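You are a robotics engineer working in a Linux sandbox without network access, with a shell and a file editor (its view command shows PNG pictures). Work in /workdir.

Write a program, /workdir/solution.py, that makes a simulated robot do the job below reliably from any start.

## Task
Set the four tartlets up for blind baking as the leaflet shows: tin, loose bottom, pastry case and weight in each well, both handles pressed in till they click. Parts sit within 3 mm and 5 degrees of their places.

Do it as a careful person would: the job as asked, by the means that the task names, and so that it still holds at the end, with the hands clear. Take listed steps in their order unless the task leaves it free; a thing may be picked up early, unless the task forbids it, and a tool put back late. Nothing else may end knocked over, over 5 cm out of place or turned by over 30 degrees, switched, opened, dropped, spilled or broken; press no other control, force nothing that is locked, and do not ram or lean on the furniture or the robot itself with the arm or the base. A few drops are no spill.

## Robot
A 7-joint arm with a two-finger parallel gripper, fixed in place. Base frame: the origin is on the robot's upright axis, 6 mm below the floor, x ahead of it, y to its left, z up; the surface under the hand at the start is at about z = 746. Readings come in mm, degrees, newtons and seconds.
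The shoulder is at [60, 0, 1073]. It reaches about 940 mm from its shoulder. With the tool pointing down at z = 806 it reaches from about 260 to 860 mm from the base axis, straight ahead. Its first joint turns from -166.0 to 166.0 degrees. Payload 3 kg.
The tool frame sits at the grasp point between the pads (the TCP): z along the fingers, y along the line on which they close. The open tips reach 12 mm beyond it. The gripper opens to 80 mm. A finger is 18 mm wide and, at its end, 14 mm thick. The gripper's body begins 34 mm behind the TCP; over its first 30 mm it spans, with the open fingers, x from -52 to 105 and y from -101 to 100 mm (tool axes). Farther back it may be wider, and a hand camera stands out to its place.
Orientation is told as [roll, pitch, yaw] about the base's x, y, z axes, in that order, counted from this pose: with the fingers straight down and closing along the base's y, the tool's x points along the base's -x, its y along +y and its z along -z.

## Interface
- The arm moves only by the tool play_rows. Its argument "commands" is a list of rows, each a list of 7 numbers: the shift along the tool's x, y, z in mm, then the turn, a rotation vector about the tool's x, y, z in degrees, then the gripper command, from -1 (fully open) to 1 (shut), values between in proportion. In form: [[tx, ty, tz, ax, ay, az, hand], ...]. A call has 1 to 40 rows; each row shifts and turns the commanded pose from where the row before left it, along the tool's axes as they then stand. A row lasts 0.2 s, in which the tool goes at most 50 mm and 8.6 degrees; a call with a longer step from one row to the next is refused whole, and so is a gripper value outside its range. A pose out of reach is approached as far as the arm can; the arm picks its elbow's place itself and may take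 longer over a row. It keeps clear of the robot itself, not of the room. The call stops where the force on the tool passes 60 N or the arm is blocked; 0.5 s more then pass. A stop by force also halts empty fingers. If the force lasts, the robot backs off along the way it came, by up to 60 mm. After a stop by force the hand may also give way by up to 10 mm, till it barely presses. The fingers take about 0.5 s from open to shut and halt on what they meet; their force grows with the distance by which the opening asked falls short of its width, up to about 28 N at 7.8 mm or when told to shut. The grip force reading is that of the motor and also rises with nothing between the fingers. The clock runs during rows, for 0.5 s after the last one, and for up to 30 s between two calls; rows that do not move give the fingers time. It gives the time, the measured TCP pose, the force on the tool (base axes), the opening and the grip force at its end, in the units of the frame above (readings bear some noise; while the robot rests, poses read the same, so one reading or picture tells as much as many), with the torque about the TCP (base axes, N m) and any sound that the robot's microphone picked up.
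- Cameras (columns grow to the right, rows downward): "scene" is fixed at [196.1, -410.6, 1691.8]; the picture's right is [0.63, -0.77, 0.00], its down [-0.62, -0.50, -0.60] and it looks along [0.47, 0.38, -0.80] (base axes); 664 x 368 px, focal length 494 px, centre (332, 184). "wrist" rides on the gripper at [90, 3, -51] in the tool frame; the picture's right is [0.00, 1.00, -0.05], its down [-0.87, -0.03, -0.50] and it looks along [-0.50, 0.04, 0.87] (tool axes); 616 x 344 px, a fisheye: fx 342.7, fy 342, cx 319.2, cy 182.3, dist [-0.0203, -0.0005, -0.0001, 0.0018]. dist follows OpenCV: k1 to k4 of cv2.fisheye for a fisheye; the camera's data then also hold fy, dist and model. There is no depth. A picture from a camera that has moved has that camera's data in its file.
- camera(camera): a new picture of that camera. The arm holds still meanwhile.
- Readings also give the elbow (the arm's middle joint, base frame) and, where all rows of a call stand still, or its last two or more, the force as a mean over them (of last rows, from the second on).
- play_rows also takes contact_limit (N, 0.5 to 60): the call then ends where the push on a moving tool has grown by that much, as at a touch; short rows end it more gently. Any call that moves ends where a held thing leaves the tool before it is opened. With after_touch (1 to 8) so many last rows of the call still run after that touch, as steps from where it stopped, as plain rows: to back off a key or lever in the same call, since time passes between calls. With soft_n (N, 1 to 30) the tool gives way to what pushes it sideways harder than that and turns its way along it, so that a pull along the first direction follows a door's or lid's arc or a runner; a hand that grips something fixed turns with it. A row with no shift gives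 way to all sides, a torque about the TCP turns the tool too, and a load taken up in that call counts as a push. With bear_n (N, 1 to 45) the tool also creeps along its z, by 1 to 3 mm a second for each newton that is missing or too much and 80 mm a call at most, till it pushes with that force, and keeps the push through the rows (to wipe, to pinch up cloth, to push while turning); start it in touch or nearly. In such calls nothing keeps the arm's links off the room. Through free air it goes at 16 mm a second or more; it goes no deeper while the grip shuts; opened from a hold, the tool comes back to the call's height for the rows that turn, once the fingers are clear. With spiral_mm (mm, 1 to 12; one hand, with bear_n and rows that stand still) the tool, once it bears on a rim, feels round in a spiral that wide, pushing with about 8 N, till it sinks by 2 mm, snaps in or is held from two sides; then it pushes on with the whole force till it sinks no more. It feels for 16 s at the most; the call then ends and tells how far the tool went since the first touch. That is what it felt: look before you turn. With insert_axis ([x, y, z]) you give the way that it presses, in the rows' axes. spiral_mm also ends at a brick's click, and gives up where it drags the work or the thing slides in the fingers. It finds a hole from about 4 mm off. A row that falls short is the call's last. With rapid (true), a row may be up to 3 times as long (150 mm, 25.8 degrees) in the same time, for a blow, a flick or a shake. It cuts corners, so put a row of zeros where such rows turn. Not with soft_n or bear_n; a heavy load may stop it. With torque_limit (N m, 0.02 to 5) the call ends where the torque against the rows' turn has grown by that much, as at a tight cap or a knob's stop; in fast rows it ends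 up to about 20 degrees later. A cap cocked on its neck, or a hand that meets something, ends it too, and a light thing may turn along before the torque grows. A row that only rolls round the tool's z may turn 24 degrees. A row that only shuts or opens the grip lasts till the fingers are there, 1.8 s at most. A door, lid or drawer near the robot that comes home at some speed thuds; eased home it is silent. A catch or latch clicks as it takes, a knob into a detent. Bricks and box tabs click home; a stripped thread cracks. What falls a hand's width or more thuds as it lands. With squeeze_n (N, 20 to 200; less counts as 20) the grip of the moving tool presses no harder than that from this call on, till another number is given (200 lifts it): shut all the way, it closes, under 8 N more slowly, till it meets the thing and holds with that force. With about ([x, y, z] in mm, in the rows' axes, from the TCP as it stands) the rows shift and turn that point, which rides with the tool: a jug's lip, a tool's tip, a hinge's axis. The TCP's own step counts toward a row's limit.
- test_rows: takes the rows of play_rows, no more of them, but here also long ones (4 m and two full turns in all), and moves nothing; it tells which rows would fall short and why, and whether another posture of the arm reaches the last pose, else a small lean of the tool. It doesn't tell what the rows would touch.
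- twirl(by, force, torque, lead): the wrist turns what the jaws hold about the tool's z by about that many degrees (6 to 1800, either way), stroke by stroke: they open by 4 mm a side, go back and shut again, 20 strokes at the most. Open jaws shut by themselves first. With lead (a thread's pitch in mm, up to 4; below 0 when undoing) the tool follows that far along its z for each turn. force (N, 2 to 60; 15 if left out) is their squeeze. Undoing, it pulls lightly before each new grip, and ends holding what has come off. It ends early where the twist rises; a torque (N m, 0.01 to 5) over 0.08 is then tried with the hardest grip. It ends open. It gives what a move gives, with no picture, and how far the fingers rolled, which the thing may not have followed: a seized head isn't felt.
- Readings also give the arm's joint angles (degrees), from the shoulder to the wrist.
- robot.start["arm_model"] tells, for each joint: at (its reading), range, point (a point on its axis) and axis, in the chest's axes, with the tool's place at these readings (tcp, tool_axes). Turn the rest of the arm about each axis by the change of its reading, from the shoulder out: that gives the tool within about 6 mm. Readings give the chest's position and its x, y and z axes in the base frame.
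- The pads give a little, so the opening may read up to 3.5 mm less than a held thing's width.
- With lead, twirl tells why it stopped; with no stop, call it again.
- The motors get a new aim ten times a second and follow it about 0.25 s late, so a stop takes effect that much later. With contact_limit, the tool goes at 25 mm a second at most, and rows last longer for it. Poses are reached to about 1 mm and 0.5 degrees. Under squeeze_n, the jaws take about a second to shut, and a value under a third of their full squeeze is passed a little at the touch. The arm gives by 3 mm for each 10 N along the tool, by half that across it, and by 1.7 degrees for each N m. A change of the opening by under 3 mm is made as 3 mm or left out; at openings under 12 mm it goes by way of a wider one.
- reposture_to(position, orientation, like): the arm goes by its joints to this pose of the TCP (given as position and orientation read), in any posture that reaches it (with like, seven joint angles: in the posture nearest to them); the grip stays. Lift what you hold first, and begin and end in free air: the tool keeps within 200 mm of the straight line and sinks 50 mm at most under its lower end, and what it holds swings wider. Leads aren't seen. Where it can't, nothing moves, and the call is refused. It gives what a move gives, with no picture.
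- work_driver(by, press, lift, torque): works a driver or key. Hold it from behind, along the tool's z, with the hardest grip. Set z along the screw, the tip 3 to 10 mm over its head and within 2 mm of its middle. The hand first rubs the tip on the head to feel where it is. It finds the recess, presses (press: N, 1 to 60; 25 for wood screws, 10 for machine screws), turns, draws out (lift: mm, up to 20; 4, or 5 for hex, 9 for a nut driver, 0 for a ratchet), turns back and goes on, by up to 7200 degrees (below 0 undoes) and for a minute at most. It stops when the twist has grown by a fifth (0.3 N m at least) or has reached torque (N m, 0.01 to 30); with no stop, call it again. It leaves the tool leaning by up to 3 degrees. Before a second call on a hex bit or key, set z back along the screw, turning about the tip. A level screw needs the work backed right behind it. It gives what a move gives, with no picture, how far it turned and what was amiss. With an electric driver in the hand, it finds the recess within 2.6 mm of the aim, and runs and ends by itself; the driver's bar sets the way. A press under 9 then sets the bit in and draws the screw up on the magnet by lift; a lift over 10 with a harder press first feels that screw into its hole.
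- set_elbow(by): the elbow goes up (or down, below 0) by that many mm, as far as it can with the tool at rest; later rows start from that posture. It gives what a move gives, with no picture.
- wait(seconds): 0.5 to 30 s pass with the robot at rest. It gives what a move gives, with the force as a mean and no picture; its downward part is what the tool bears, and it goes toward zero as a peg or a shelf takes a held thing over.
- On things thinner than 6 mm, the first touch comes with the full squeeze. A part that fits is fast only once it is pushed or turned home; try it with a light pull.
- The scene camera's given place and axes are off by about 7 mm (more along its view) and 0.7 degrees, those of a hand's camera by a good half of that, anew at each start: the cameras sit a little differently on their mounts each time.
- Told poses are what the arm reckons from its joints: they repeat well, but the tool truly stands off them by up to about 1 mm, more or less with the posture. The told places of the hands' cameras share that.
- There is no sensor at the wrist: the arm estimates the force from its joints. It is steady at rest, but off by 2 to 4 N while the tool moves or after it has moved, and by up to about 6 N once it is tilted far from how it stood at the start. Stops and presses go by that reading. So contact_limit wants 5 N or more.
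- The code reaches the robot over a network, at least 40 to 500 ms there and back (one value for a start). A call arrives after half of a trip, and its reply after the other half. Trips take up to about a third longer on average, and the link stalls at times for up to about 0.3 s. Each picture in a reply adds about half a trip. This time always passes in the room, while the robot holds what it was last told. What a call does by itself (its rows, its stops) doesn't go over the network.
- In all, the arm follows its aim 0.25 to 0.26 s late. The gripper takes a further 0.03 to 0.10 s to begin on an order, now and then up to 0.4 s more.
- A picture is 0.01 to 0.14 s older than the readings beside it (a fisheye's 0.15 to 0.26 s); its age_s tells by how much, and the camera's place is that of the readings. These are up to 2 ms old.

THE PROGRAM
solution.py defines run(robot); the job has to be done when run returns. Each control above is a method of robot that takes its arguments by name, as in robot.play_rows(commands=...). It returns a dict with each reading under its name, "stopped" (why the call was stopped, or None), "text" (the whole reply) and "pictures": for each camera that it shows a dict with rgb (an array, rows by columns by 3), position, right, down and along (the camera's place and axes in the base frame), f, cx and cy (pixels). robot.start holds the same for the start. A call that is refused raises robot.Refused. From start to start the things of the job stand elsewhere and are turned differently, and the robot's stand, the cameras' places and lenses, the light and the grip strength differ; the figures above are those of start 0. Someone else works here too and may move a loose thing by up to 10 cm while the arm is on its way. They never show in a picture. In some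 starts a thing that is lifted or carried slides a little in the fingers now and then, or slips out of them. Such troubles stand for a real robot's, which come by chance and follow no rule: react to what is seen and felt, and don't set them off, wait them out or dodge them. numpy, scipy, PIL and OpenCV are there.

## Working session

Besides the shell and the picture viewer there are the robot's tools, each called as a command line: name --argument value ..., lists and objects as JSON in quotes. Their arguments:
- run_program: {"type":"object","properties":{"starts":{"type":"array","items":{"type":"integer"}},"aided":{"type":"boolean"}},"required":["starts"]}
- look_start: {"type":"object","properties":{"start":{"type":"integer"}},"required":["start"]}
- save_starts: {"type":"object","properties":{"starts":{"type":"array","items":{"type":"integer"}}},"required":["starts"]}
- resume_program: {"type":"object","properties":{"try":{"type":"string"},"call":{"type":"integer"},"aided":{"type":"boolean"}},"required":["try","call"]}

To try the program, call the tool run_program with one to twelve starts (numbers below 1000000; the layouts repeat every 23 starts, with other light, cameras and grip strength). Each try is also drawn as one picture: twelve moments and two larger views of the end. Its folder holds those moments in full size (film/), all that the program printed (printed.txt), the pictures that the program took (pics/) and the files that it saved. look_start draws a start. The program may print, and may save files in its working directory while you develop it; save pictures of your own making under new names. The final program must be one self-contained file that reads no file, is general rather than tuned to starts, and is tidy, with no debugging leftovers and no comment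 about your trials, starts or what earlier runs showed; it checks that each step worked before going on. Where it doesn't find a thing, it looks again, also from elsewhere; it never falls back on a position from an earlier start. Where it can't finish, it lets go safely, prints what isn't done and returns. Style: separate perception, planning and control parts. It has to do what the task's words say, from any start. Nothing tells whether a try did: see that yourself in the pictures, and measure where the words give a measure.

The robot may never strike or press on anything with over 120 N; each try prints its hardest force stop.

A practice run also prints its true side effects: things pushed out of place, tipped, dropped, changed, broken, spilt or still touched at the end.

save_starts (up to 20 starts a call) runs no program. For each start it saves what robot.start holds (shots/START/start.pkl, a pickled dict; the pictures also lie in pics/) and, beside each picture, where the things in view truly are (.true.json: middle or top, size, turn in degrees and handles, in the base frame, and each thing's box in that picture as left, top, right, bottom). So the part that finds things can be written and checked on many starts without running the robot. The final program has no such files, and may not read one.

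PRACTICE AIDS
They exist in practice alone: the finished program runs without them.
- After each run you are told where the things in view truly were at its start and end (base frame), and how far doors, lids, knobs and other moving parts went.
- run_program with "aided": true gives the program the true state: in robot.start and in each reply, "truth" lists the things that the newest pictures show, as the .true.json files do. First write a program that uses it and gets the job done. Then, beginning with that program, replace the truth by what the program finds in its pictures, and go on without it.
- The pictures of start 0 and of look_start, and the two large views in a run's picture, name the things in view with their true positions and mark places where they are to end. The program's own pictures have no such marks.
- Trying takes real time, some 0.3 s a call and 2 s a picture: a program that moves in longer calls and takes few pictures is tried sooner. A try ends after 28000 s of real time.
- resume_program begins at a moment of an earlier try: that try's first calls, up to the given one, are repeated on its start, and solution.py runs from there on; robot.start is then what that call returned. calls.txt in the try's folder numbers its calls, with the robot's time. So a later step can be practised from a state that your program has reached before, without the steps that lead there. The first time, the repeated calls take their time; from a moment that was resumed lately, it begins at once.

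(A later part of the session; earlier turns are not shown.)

```bash
cd /workdir && python3 -c "
from PIL import Image
L=list(range(23))+[23,24,25,26,46]
for g in range(7):
    W=Image.new('RGB',(664*3,368*3))
    for i in range(4):
        im=Image.open(f'shots/{L[g*4+i]}/pics/000_scene.png').resize((996,552),Image.LANCZOS)
        W.paste(im,((i%2)*996,(i//2)*552))
    W.save(f'v/m{g}.png')
"
python3 -c "
import json,pickle,numpy as np
for s in list(range(27))+[46,47]:
    T=json.load(open(f'/workdir/shots/{s}/pics/000_scene.true.json'))['things']
    st=pickle.load(open(f'/workdir/shots/{s}/start.pkl','rb'))
    print(s,len(T),st['position'],st['orientation'],'maxr',round(max(np.hypot(t['centre'][0]-60,t['centre'][1]) for t in T)),[(t['name'],t['centre'],t['tilt']) for t in T if t['tilt']>0], set(tuple(t['size']) for t in T) if s%8==0 else '', st['pictures']['scene']['rgb'].shape, st['pictures']['scene']['f'], st['chest position'])
"
```

```text
0 16 [349.1, 323.2, 1092.6] [0.0, 0.1, 0.1] maxr 854 [] {(41.0, 41.0, 2.0), (58.0, 58.0, 19.0), (40.0, 40.0, 36.0), (53.0, 53.0, 20.0)} (368, 664, 3) 494.4 [-0.1, -0.2, 1072.9]
1 16 [407.1, 216.4, 1064.4] [0.0, 0.0, 0.0] maxr 823 []  (368, 664, 3) 471.4 [0.0, -0.0, 1073.2]
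2 16 [372.2, 310.7, 1017.8] [-0.1, 0.0, 0.1] maxr 877 []  (368, 664, 3) 487.5 [0.0, -0.0, 1072.9]
3 16 [407.4, -165.2, 1035.6] [0.0, 0.3, 0.3] maxr 867 [('square tartlet tin', [739.0, 539.0, 766.0], 22)]  (368, 664, 3) 479.4 [-0.0, 0.0, 1072.9]
4 16 [503.9, 91.6, 992.4] [0.0, 0.0, 0.0] maxr 876 [('square tartlet tin', [833.0, 281.0, 757.0], 18), ('round pie weight', [482.0, -294.0, 763.0], 24)]  (368, 664, 3) 316.6 [-0.1, -0.0, 1073.0]
5 16 [442.9, -48.8, 1008.0] [0.1, 0.0, -0.2] maxr 880 []  (368, 664, 3) 419.6 [-0.0, -0.1, 1073.0]
6 16 [463.4, -143.4, 1023.1] [0.0, 0.0, 0.0] maxr 826 []  (368, 664, 3) 505.5 [0.2, -0.1, 1073.0]
7 16 [463.4, -7.9, 1075.0] [0.0, -0.1, 0.0] maxr 857 [('square tartlet tin', [836.0, 363.0, 763.0], 19)]  (368, 664, 3) 461.3 [-0.0, -0.1, 1073.0]
8 16 [435.5, -276.3, 988.8] [0.0, 0.0, -0.1] maxr 800 [] {(41.0, 41.0, 2.0), (58.0, 58.0, 19.0), (40.0, 40.0, 36.0), (53.0, 53.0, 20.0)} (368, 664, 3) 389.4 [0.3, -0.0, 1072.9]
9 16 [381.3, -158.8, 1074.1] [0.0, 0.0, 0.0] maxr 855 []  (368, 664, 3) 505.5 [-0.0, 0.0, 1073.0]
10 16 [418.5, -214.2, 1025.0] [0.1, 0.0, -0.1] maxr 869 []  (368, 664, 3) 505.5 [-0.0, -0.1, 1073.2]
11 16 [478.6, -151.1, 1038.6] [0.0, 0.0, 0.0] maxr 764 [('square pie weight', [551.0, -496.0, 773.0], 28), ('round pie weight', [412.0, -467.0, 772.0], 32)]  (368, 664, 3) 505.5 [0.1, -0.1, 1073.1]
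12 16 [473.1, 261.9, 1029.7] [0.1, 0.0, -0.1] maxr 868 [('square pastry case', [873.0, -305.0, 755.0], 24), ('round pie weight', [514.0, -152.0, 760.0], 36)]  (368, 664, 3) 505.5 [-0.0, -0.0, 1072.9]
13 16 [331.7, -353.7, 1093.8] [0.1, 0.1, -0.1] maxr 855 []  (368, 664, 3) 505.5 [-0.1, -0.0, 1073.0]
14 16 [392.1, -243.0, 1046.3] [0.0, 0.0, 0.1] maxr 859 [('square tartlet tin', [771.0, 395.0, 748.0], 19)]  (368, 664, 3) 505.5 [0.0, 0.0, 1073.0]
15 16 [450.5, 213.2, 1035.2] [0.0, 0.0, 0.1] maxr 834 [('square tartlet tin', [877.0, 84.0, 750.0], 20)]  (368, 664, 3) 505.5 [0.1, -0.0, 1072.9]
16 16 [487.9, -39.2, 1012.0] [0.0, 0.0, 0.0] maxr 887 [('round pie weight', [447.0, -308.0, 758.0], 34)] {(41.0, 41.0, 2.0), (58.0, 58.0, 19.0), (40.0, 40.0, 36.0), (53.0, 53.0, 20.0)} (368, 664, 3) 428.2 [-0.0, 0.1, 1072.9]
17 16 [239.5, 396.9, 1073.8] [0.0, 0.0, 0.1] maxr 870 [('square tartlet tin', [708.0, 511.0, 767.0], 20)]  (368, 664, 3) 505.5 [-0.0, -0.2, 1072.9]
18 16 [422.7, 121.7, 1003.1] [0.0, 0.1, 0.0] maxr 824 [('square pastry case', [847.0, -243.0, 764.0], 23)]  (368, 664, 3) 505.5 [-0.0, -0.0, 1073.1]
19 16 [390.7, 287.3, 1093.9] [0.0, 0.1, -0.1] maxr 867 []  (368, 664, 3) 388.2 [-0.1, 0.2, 1073.1]
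20 16 [345.4, -264.4, 1066.2] [0.0, 0.0, 0.0] maxr 815 []  (368, 664, 3) 433.0 [0.0, 0.2, 1073.2]
21 16 [399.0, 275.5, 1091.7] [0.0, 0.1, 0.0] maxr 858 [('round pie weight', [483.0, 108.0, 770.0], 28)]  (368, 664, 3) 423.2 [-0.1, 0.0, 1073.1]
22 16 [404.5, 214.1, 1049.6] [0.0, 0.0, 0.1] maxr 827 [('square pie weight', [456.0, -225.0, 755.0], 26)]  (368, 664, 3) 505.5 [0.2, -0.2, 1073.0]
23 16 [397.5, 49.9, 1036.2] [-0.1, 0.0, 0.1] maxr 854 []  (368, 664, 3) 505.5 [0.0, -0.1, 1072.9]
24 16 [518.8, -68.2, 991.9] [0.0, 0.1, 0.0] maxr 823 [] {(41.0, 41.0, 2.0), (58.0, 58.0, 19.0), (40.0, 40.0, 36.0), (53.0, 53.0, 20.0)} (368, 664, 3) 505.5 [-0.1, -0.0, 1073.0]
25 16 [386.4, -223.7, 1009.5] [0.0, 0.1, 0.0] maxr 877 []  (368, 664, 3) 333.1 [-0.1, -0.1, 1072.9]
26 16 [336.7, 447.5, 1082.1] [0.0, -0.1, 0.0] maxr 867 [('square tartlet tin', [739.0, 539.0, 766.0], 22)]  (368, 664, 3) 472.8 [0.0, -0.1, 1072.9]
46 16 [371.1, 313.1, 1095.1] [0.0, 0.0, 0.0] maxr 854 []  (368, 664, 3) 471.9 [-0.1, 0.0, 1073.0]
47 16 [384.0, -153.9, 996.0] [0.0, 0.0, 0.0] maxr 823 []  (368, 664, 3) 467.9 [-0.1, -0.0, 1073.1]
```

View /workdir/v/m2.png

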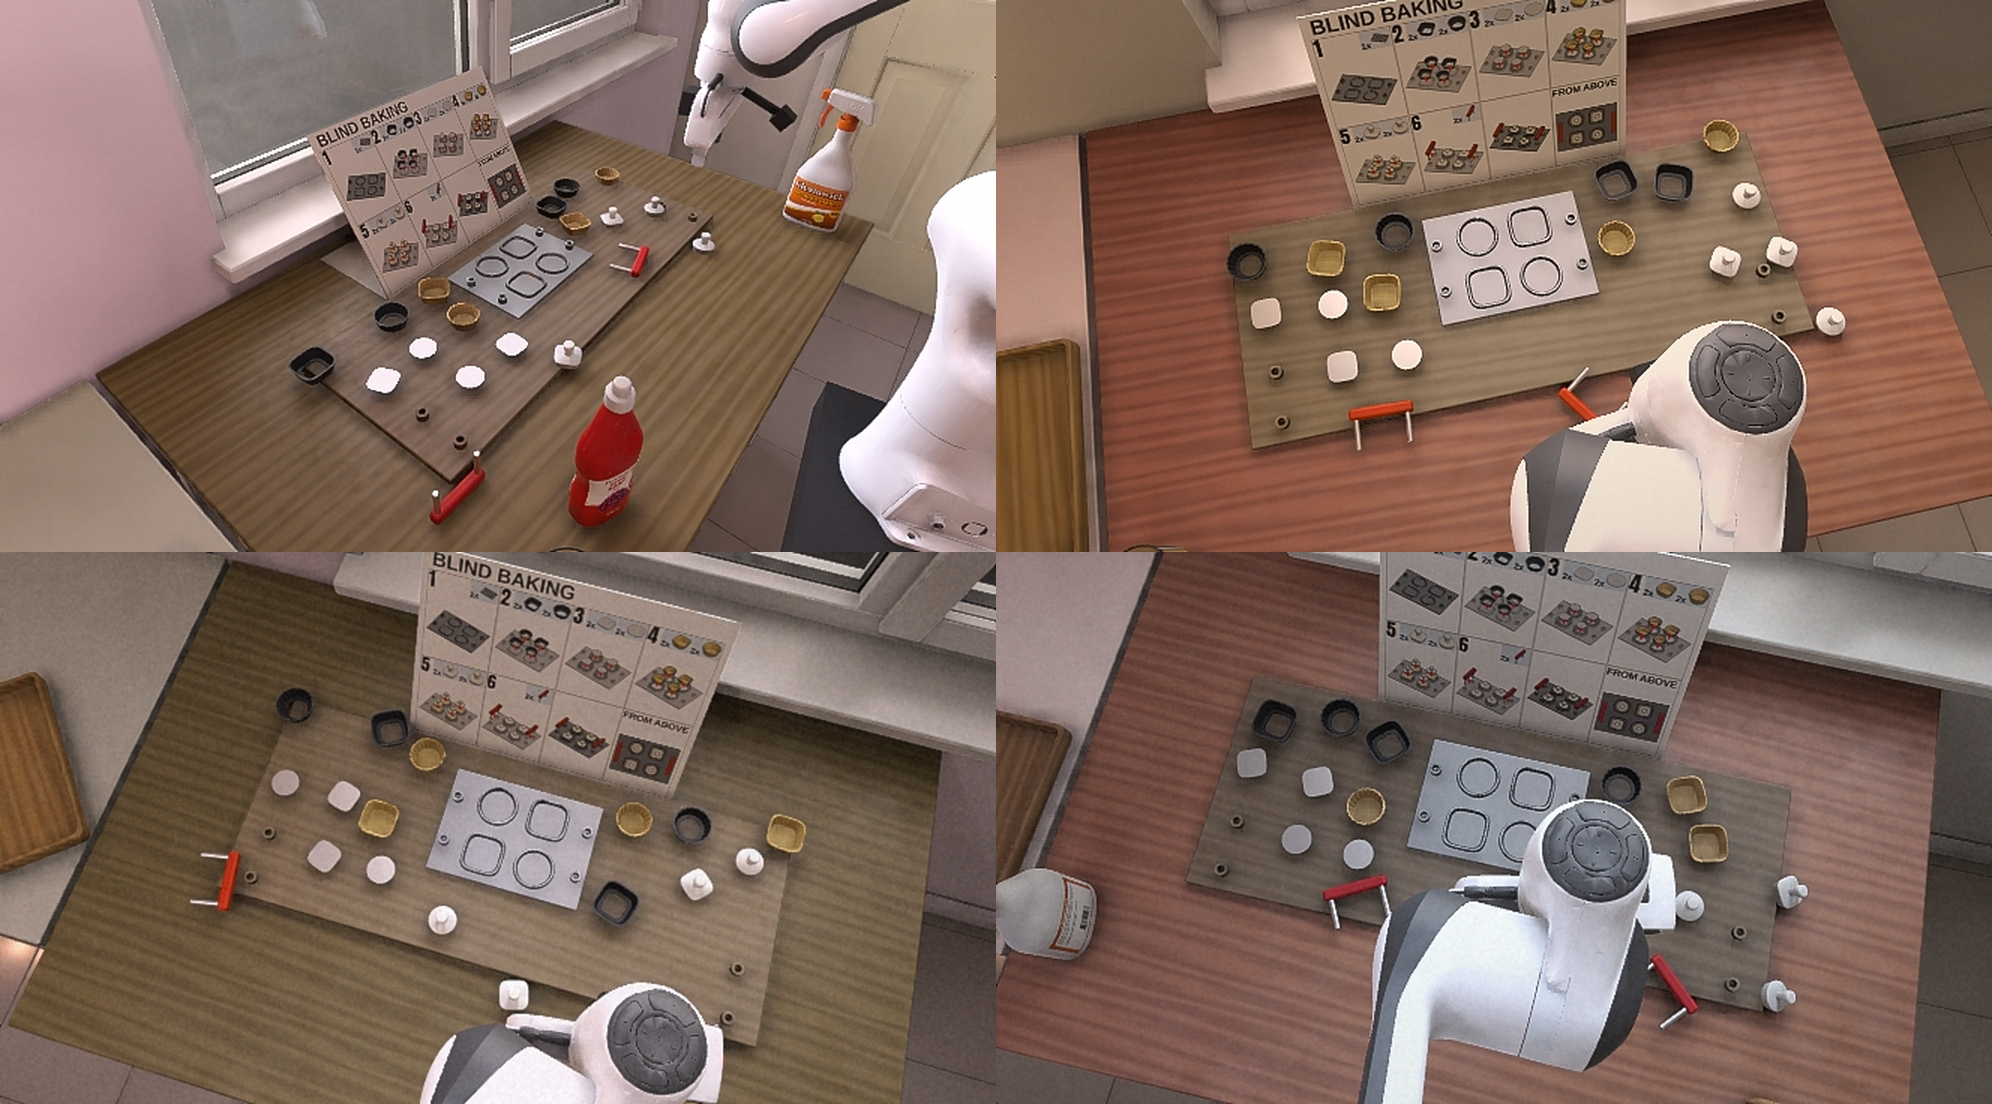

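View /workdir/v/m3.png

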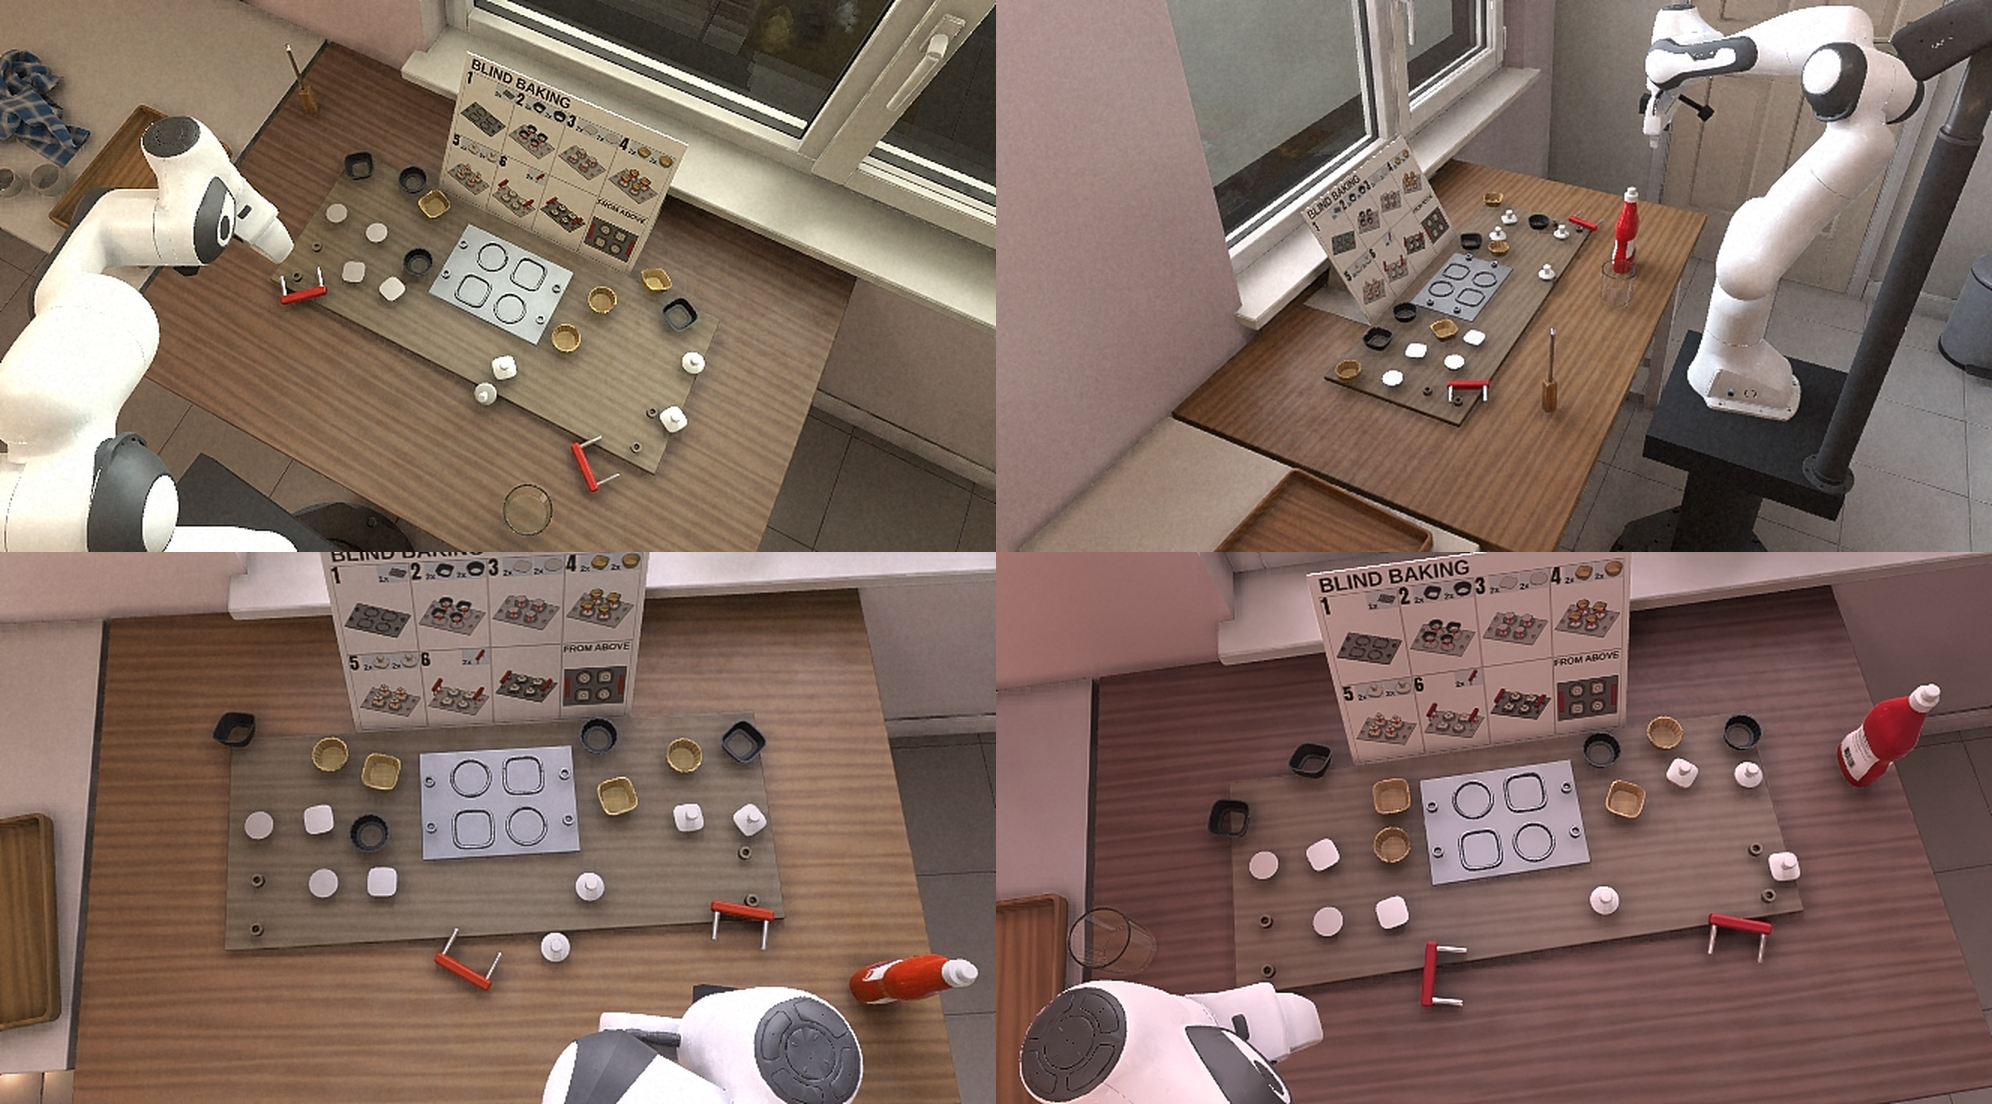

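View /workdir/v/m4.png

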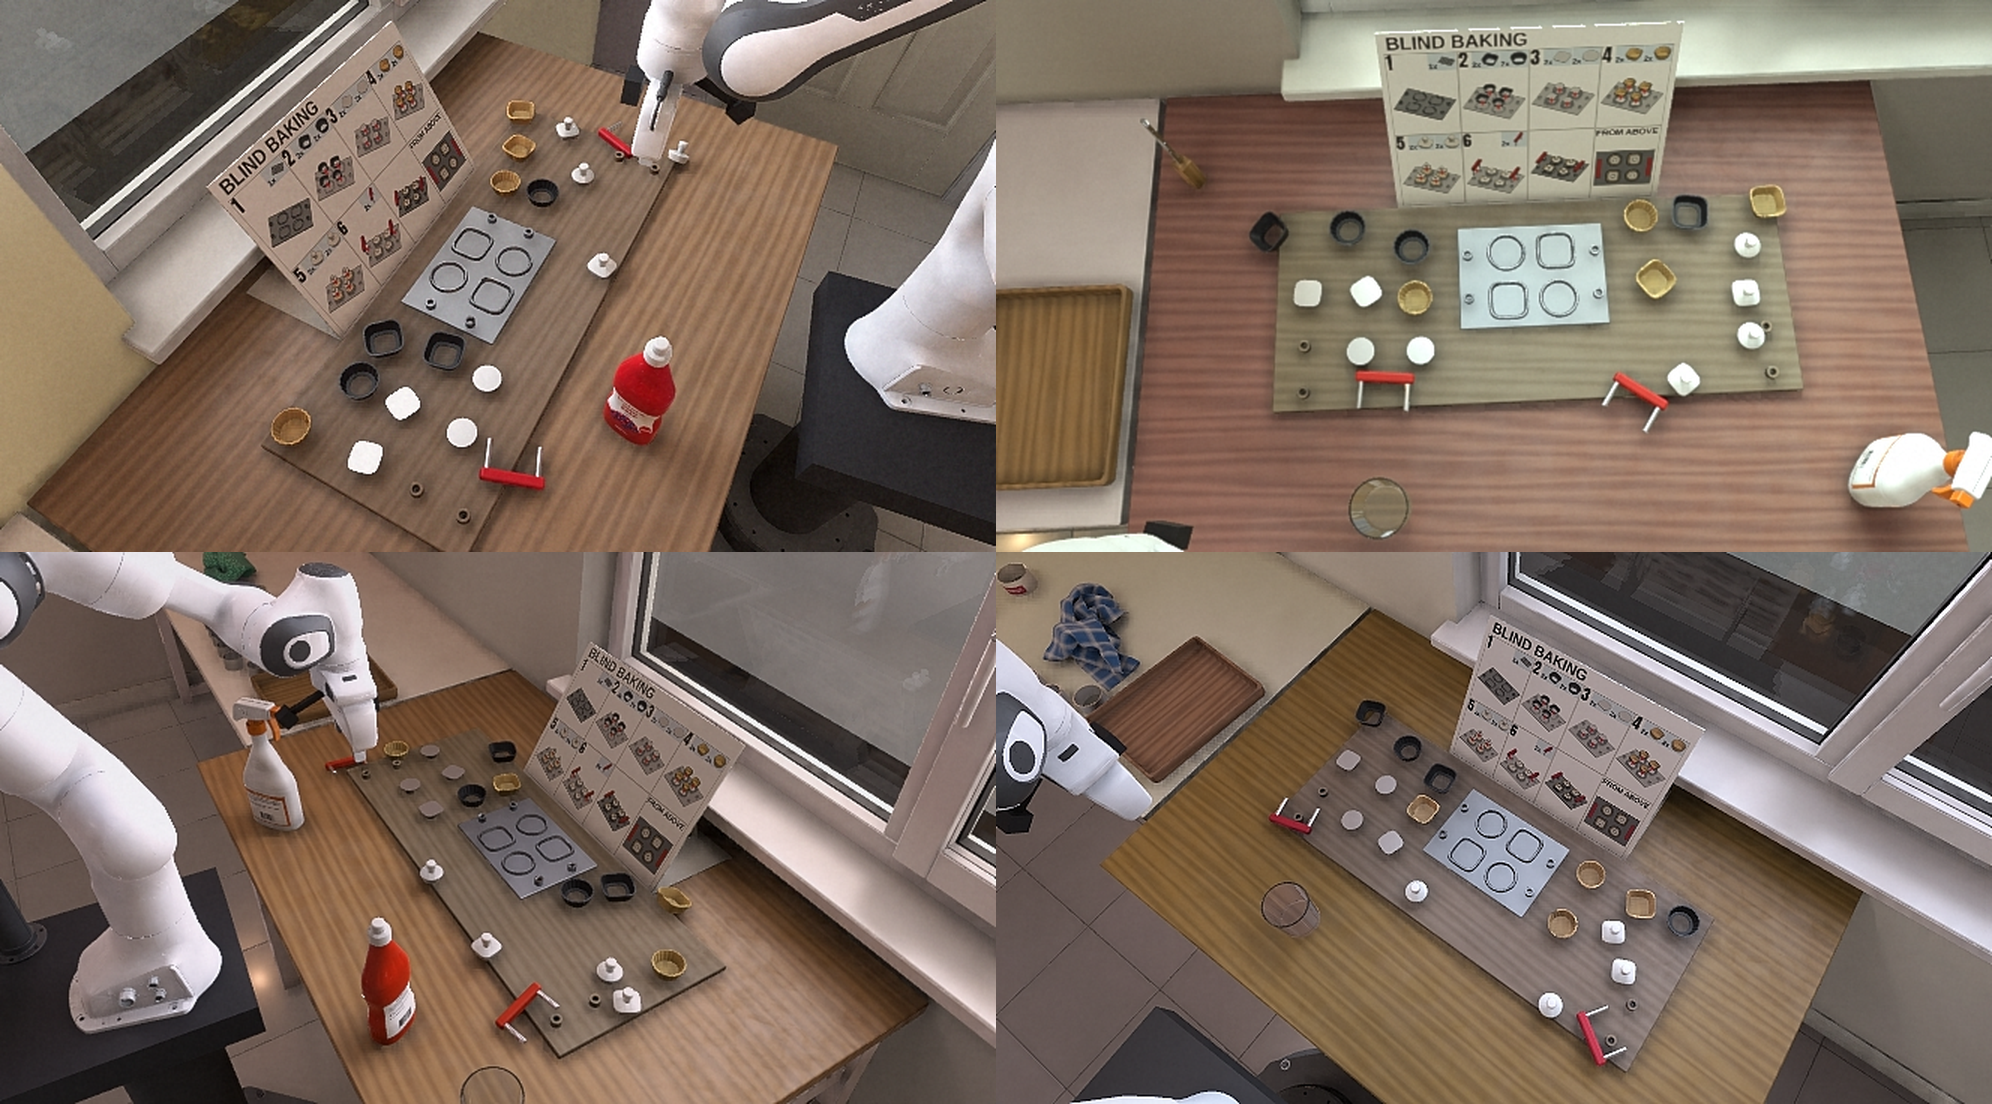

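View /workdir/v/m5.png

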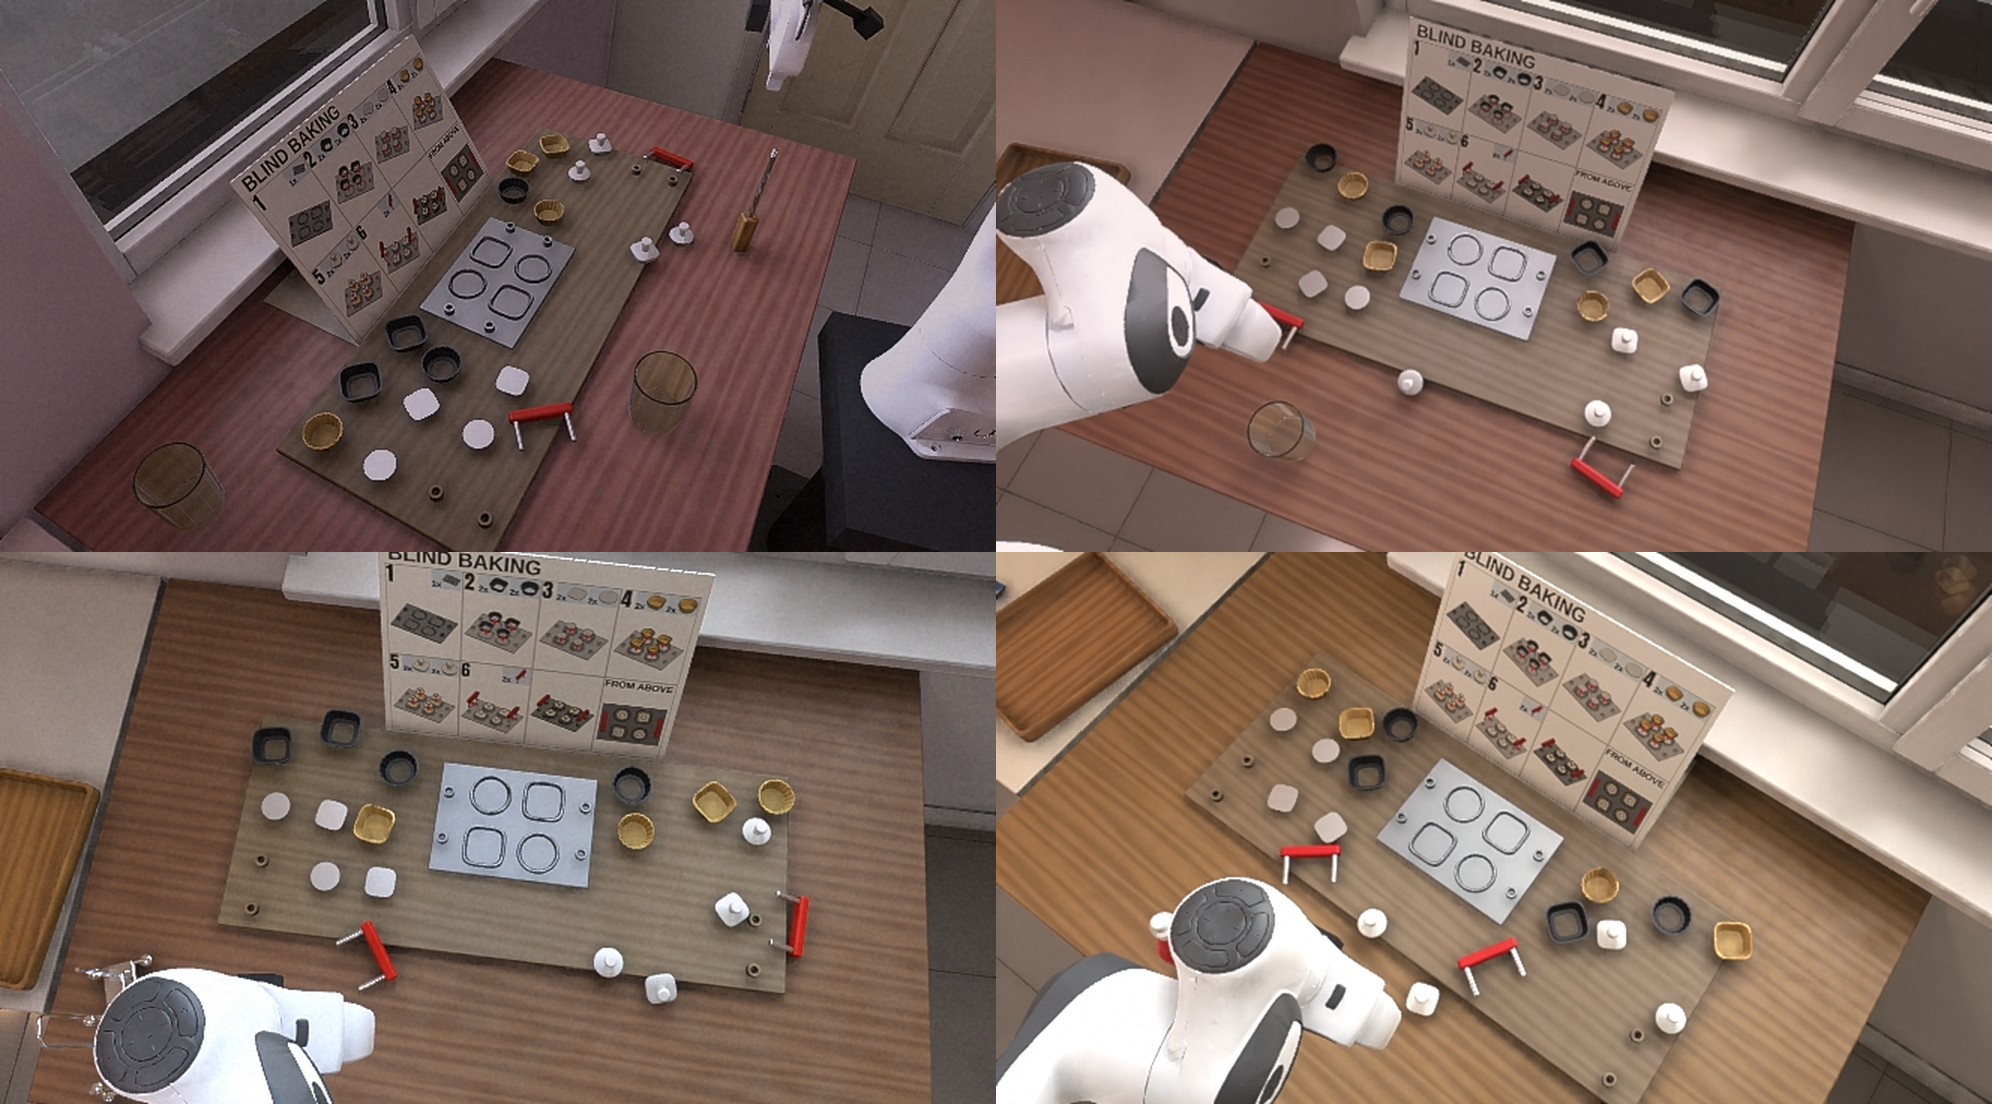

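```bash
mkdir -p /workdir/dev && cd /workdir && cat > dev/base.py <<'EOF'
import numpy as np, cv2, time, pickle
from scipy.spatial.transform import Rotation as Rot
R0=np.diag([-1.,1.,-1.])
def rpy2R(o): return Rot.from_euler('xyz',o,degrees=True).as_matrix()@R0
def toolR(yaw=0,pitch=0,roll=0): return rpy2R([roll,pitch,yaw])
class Arm:
    def __init__(s,robot):
        s.r=robot; s.hand=-1; s.last=robot.start; s.sync(); s.log=[]
        s.hand=1-robot.start['grip_width']/40
    def sync(s):
        s.p=np.array(s.last['position'],float); s.R=rpy2R(s.last['orientation'])
    def rows(s,p,R,step=40,ang=8,hand=None):
        if hand is not None: s.hand=hand
        p=np.array(p,float)
        rv=Rot.from_matrix(s.R.T@R).as_rotvec(degrees=True)
        n=int(max(1,np.ceil(np.linalg.norm(p-s.p)/step),np.ceil(np.linalg.norm(rv)/ang)))
        out=[];d=(p-s.p)/n;dR=Rot.from_rotvec(rv/n,degrees=True).as_matrix()
        for i in range(n):
            out.append([*map(float,s.R.T@d),*map(float,rv/n),float(s.hand)])
            s.p=s.p+d; s.R=s.R@dR
        return out
    def play(s,rows,**k):
        for i in range(0,len(rows),40):
            s.last=s.r.play_rows(commands=rows[i:i+40],**k)
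            if s.last['stopped']:
                print('STOP',s.last['stopped']); s.sync(); break
        return s.last
    def go(s,p,R=None,step=40,hand=None,rest=0,**k):
        R=s.R if R is None else R
        r=s.play(s.rows(p,R,step,hand=hand)+[[0]*6+[float(s.hand)]]*rest,**k)
        e=np.array(r['position'])-p; a=Rot.from_matrix(rpy2R(r['orientation'])@R.T).as_rotvec(degrees=True)
        print('go',np.round(p,1),'err',np.round(e,1),np.round(a,1),'t',r['t'],'F',r['wrist_force'],'w',r['grip_width'],r['grasp_force'])
        return r
    def grip(s,w,n=1,**k):
        s.hand=float(np.clip(1-w/40,-1,1)); r=s.play([[0]*6+[s.hand]]*n,**k)
        print('grip',w,'->',r['grip_width'],r['grasp_force'],r['wrist_force'],'t',r['t']); return r
    def pic(s,cam='wrist',tag=''):
        r=s.r.camera(camera=cam); s.log.append((tag,r)); return r
    def save(s,name='log.pkl'): pickle.dump(s.log,open(name,'wb'))
    def aim(s,target,dist,R):
        w=s.r.start['pictures']['wrist']; Rs=rpy2R(s.r.start['orientation'])
        c=Rs.T@(np.array(w['position'])-s.r.start['position']); a=Rs.T@np.array(w['along'])
        return np.array(target)-R@(c+a*dist)
EOF
cat > dev/e1.py <<'EOF'
def run(robot):
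    a=Arm(robot)
    t0=time.time()
    r=a.go([500,100,1050],toolR())
    print(r.keys(), r['text'], list(r['pictures']), time.time()-t0)
    r=a.pic(); print(r.keys(), r['text'], r.get('truth'), time.time()-t0)
    print(robot.test_rows(commands=[[-600,0,200,0,0,0,-1]]))
    tray=[720,70,758]
    for yaw,pitch,d in [(0,0,250),(0,25,250),(60,0,220),(-60,0,220),(0,0,170)]:
        R=toolR(yaw,pitch); a.go(a.aim(tray,d,R),R); a.pic()
    a.go([650,70,950],toolR(0,-30)); a.pic()
    for tg in [[600,280,765],[596,-183,770],[703,-114,764],[500,-120,750],[520,330,755]]:
        for yaw,pitch,d in [(0,20,190),(0,-30,210)]:
            R=toolR(yaw,pitch); p=a.aim(tg,d,R); 
            a.go([p[0],p[1],920],R); a.go(p,R); a.pic(); a.go([p[0],p[1],920],R)
    a.pic('scene')
    print(time.time()-t0)
    a.save()
EOF
cat dev/base.py dev/e1.py > solution.py
```

```text
(no output)
```

run_program --starts '[1]' --aided true

```text
start 1: the program crashed; ended at 0 s after 1 calls; force stops 0; side effects: none; picture: runs/003_start1/film.png
truly, at the start (base frame, mm): round tartlet tin middle [675.0, 267.0, 764.0], turned -105.0 degrees; round tin bottom middle [694.0, 335.0, 767.0], turned 86.0 degrees; round pastry case middle [768.0, 258.0, 765.0], turned -174.0 degrees; round pie weight middle [596.0, -183.0, 773.0], turned -10.0 degrees; square tartlet tin middle [703.0, -114.0, 764.0], turned 167.0 degrees; square tin bottom middle [679.0, 424.0, 767.0], turned 131.0 degrees; square pastry case middle [822.0, -84.0, 765.0], turned 105.0 degrees; square pie weight middle [740.0, -178.0, 773.0], turned -41.0 degrees; square tartlet tin middle [773.0, 340.0, 764.0], turned 38.0 degrees; square tin bottom middle [601.0, 236.0, 767.0], turned 104.0 degrees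; square pastry case middle [810.0, -281.0, 765.0], turned -83.0 degrees; square pie weight middle [602.0, -42.0, 773.0], turned 59.0 degrees; round tartlet tin middle [823.0, -202.0, 764.0], turned 43.0 degrees; round tin bottom middle [599.0, 326.0, 767.0], turned 117.0 degrees; round pastry case middle [752.0, 445.0, 765.0], turned 127.0 degrees; round pie weight middle [744.0, -256.0, 773.0], turned -95.0 degrees
truly, at the end (base frame, mm): round tartlet tin middle [675.0, 267.0, 764.0], turned -105.0 degrees; round tin bottom middle [694.0, 335.0, 767.0], turned 86.0 degrees; round pastry case middle [768.0, 258.0, 765.0], turned -174.0 degrees; round pie weight middle [596.0, -183.0, 773.0], turned -10.0 degrees; square tartlet tin middle [703.0, -114.0, 764.0], turned 167.0 degrees; square tin bottom middle [679.0, 424.0, 767.0], turned 131.0 degrees; square pastry case middle [822.0, -84.0, 765.0], turned 105.0 degrees; square pie weight middle [740.0, -178.0, 773.0], turned -41.0 degrees; square tartlet tin middle [773.0, 340.0, 764.0], turned 38.0 degrees; square tin bottom middle [601.0, 236.0, 767.0], turned 104.0 degrees; square pastry case middle [810.0, -281.0, 765.0], turned -83.0 degrees; square pie weight middle [602.0, -42.0, 773.0], turned 59.0 degrees; round tartlet tin middle [823.0, -202.0, 764.0], turned 43.0 degrees; round tin bottom middle [599.0, 326.0, 767.0], turned 117.0 degrees; round pastry case middle [752.0, 445.0, 765.0], turned 127.0 degrees; round pie weight middle [744.0, -256.0, 773.0], turned -95.0 degrees
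Traceback (most recent call last):
  File "solution.py", line 47, in run
    r=a.go([500,100,1050],toolR())
  File "solution.py", line 30, in go
    r=s.play(s.rows(p,R,step,hand=hand)+[[0]*6+[float(s.hand)]]*rest,**k)
  File "solution.py", line 24, in play
    s.last=s.r.play_rows(commands=rows[i:i+40],**k)
           ~~~~~~~~~~~~~^^^^^^^^^^^^^^^^^^^^^^^^^^^
Refused: -1.0025 is not a number from -1 to 1
```

```bash
cd /workdir && sed -i "s|s.hand=1-robot.start\['grip_width'\]/40|s.hand=float(np.clip(1-robot.start['grip_width']/40,-1,1))|" dev/base.py && cat dev/base.py dev/e1.py > solution.py
```

```text
(no output)
```

run_program --starts '[1]' --aided true

```text
start 1: the program ran to its end; ended at 72 s after 56 calls; force stops 0; side effects: none; picture: runs/004_start1/film.png
truly, at the start (base frame, mm): round tartlet tin middle [675.0, 267.0, 764.0], turned -105.0 degrees; round tin bottom middle [694.0, 335.0, 767.0], turned 86.0 degrees; round pastry case middle [768.0, 258.0, 765.0], turned -174.0 degrees; round pie weight middle [596.0, -183.0, 773.0], turned -10.0 degrees; square tartlet tin middle [703.0, -114.0, 764.0], turned 167.0 degrees; square tin bottom middle [679.0, 424.0, 767.0], turned 131.0 degrees; square pastry case middle [822.0, -84.0, 765.0], turned 105.0 degrees; square pie weight middle [740.0, -178.0, 773.0], turned -41.0 degrees; square tartlet tin middle [773.0, 340.0, 764.0], turned 38.0 degrees; square tin bottom middle [601.0, 236.0, 767.0], turned 104.0 degrees; square pastry case middle [810.0, -281.0, 765.0], turned -83.0 degrees; square pie weight middle [602.0, -42.0, 773.0], turned 59.0 degrees; round tartlet tin middle [823.0, -202.0, 764.0], turned 43.0 degrees; round tin bottom middle [599.0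, 326.0, 767.0], turned 117.0 degrees; round pastry case middle [752.0, 445.0, 765.0], turned 127.0 degrees; round pie weight middle [744.0, -256.0, 773.0], turned -95.0 degrees
truly, at the end (base frame, mm): round tartlet tin middle [675.0, 267.0, 764.0], turned -105.0 degrees; round tin bottom middle [694.0, 335.0, 767.0], turned 86.0 degrees; round pastry case middle [768.0, 258.0, 765.0], turned -174.0 degrees; round pie weight middle [596.0, -183.0, 773.0], turned -10.0 degrees; square tartlet tin middle [703.0, -114.0, 764.0], turned 167.0 degrees; square tin bottom middle [679.0, 424.0, 767.0], turned 131.0 degrees; square pastry case middle [822.0, -84.0, 765.0], turned 105.0 degrees; square pie weight middle [740.0, -178.0, 773.0], turned -41.0 degrees; square tartlet tin middle [773.0, 340.0, 764.0], turned 38.0 degrees; square tin bottom middle [601.0, 236.0, 767.0], turned 104.0 degrees; square pastry case middle [810.0, -281.0, 765.0], turned -83.0 degrees; square pie weight middle [602.0, -42.0, 773.0], turned 59.0 degrees; round tartlet tin middle [823.0, -202.0, 764.0], turned 43.0 degrees; round tin bottom middle [599.0, 326.0, 767.0], turned 117.0 degrees; round pastry case middle [752.0, 445.0, 765.0], turned 127.0 degrees; round pie weight middle [744.0, -256.0, 773.0], turned -95.0 degrees
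.3 F [-0.3, 0.8, 2.1] w 80.1 0.1
go [ 608.4 -175.9  920. ] err [ 0.9 -0.   0.7] [0.1 0.4 0.3] t 31.4 F [-1.9, 0.7, 1.8] w 80.1 0.0
go [ 608.4 -175.9  874.8] err [ 0.2 -0.   0.2] [-0.1  0.4  0.2] t 32.6 F [-2.5, 0.7, 0.0] w 80.1 0.0
go [ 608.4 -175.9  920. ] err [1.1 0.6 1.2] [-0.1  0.2  0.2] t 34.2 F [-3.9, 1.0, 0.2] w 80.1 0.0
go [ 505.3 -175.6  920. ] err [ 0.2 -0.2  0.5] [-0.2  0.3  0. ] t 36.6 F [0.8, 0.4, -0.1] w 80.1 0.0
go [ 505.3 -175.6  854.6] err [ 0.4 -0.1  0.2] [-0.2  0.3  0. ] t 37.8 F [0.6, 2.5, 1.5] w 80.1 0.1
go [ 505.3 -175.6  920. ] err [ 0.2 -0.2  1. ] [-0.1  0.4  0.1] t 39.6 F [-0.3, 2.6, 0.4] w 80.1 0.1
go [ 715.4 -106.9  920. ] err [ 0.7  0.4 -0.2] [-0.4  0.5 -0.1] t 41.8 F [-2.5, -0.5, 1.4] w 80.1 0.1
go [ 715.4 -106.9  868.8] err [ 0.5  0.4 -0.7] [-0.3  0.4  0. ] t 43.0 F [-2.1, 1.9, 1.9] w 80.1 0.0
go [ 715.4 -106.9  920. ] err [ 0.2  0.1 -0.9] [-0.3  0.3  0. ] t 44.5 F [-4.4, 0.6, 1.5] w 80.1 0.0
go [ 612.3 -106.6  920. ] err [-0.5 -0.5  0.1] [-0.2 -0.  -0.1] t 46.8 F [-3.2, 0.2, 2.5] w 80.1 0.0
go [ 612.3 -106.6  848.6] err [-0.6 -0.2 -0.1] [-0.1  0.1 -0.1] t 48.1 F [-2.8, 1.3, 0.6] w 80.1 0.0
go [ 612.3 -106.6  920. ] err [ 0.3 -0.2  0.1] [-0.1  0.2 -0. ] t 49.8 F [-2.3, 0.8, -1.1] w 80.1 0.1
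go [ 512.4 -112.9  920. ] err [ 0.1 -0.6  1.5] [-0.3  0.4  0. ] t 52.2 F [-4.0, 2.0, -1.6] w 80.1 0.1
go [ 512.4 -112.9  854.8] err [-0.  -0.7  0.2] [-0.2  0.5 -0. ] t 53.3 F [-2.6, 0.1, -0.4] w 80.1 0.1
go [ 512.4 -112.9  920. ] err [ 0.2 -0.1  1.5] [-0.2  0.2 -0. ] t 54.9 F [-2.9, 0.4, 0.8] w 80.1 0.0
go [ 409.3 -112.6  920. ] err [-0.2  0.2  1.3] [-0.2  0.1  0. ] t 57.3 F [-2.1, 1.1, 1.9] w 80.1 0.2
go [ 409.3 -112.6  834.6] err [ 0.3 -1.9  1.1] [-0.2  0.3 -0.1] t 59.4 F [-2.0, 2.6, -0.1] w 80.1 0.0
go [ 409.3 -112.6  920. ] err [-0.4 -0.9  1.1] [-0.2  0.2 -0.2] t 61.2 F [-1.6, 1.7, 0.1] w 80.1 0.0
go [532.4 337.1 920. ] err [ -91.3 -333.9   -0.6] [ -0.1 -36.9  -0.1] t 63.2 F [-1.1, -0.2, 2.9] w 80.1 0.1
go [532.4 337.1 859.8] err [ -55. -334.   12.] [ -0.1 -36.9   0. ] t 64.3 F [-3.1, 1.3, -0.5] w 80.1 0.1
go [532.4 337.1 920. ] err [ -91.3 -334.2    0. ] [ -0.1 -37.1  -0.2] t 65.8 F [-1.7, 2.0, 0.7] w 80.1 0.0
go [429.3 337.4 920. ] err [  -1.4 -334.   -10.2] [-0.   4.9  0.1] t 67.4 F [-1.2, 0.2, 0.8] w 80.1 0.0
go [429.3 337.4 839.6] err [  -3.8 -333.6   48.4] [-0.1  5.1  0.1] t 69.5 F [-1.0, 0.2, 0.1] w 80.1 0.1
go [429.3 337.4 920. ] err [   2.7 -333.5   47.8] [-0.1  5.2  0.3] t 71.9 F [-2.0, 2.4, 1.5] w 80.1 0.0
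48.074758529663086
```

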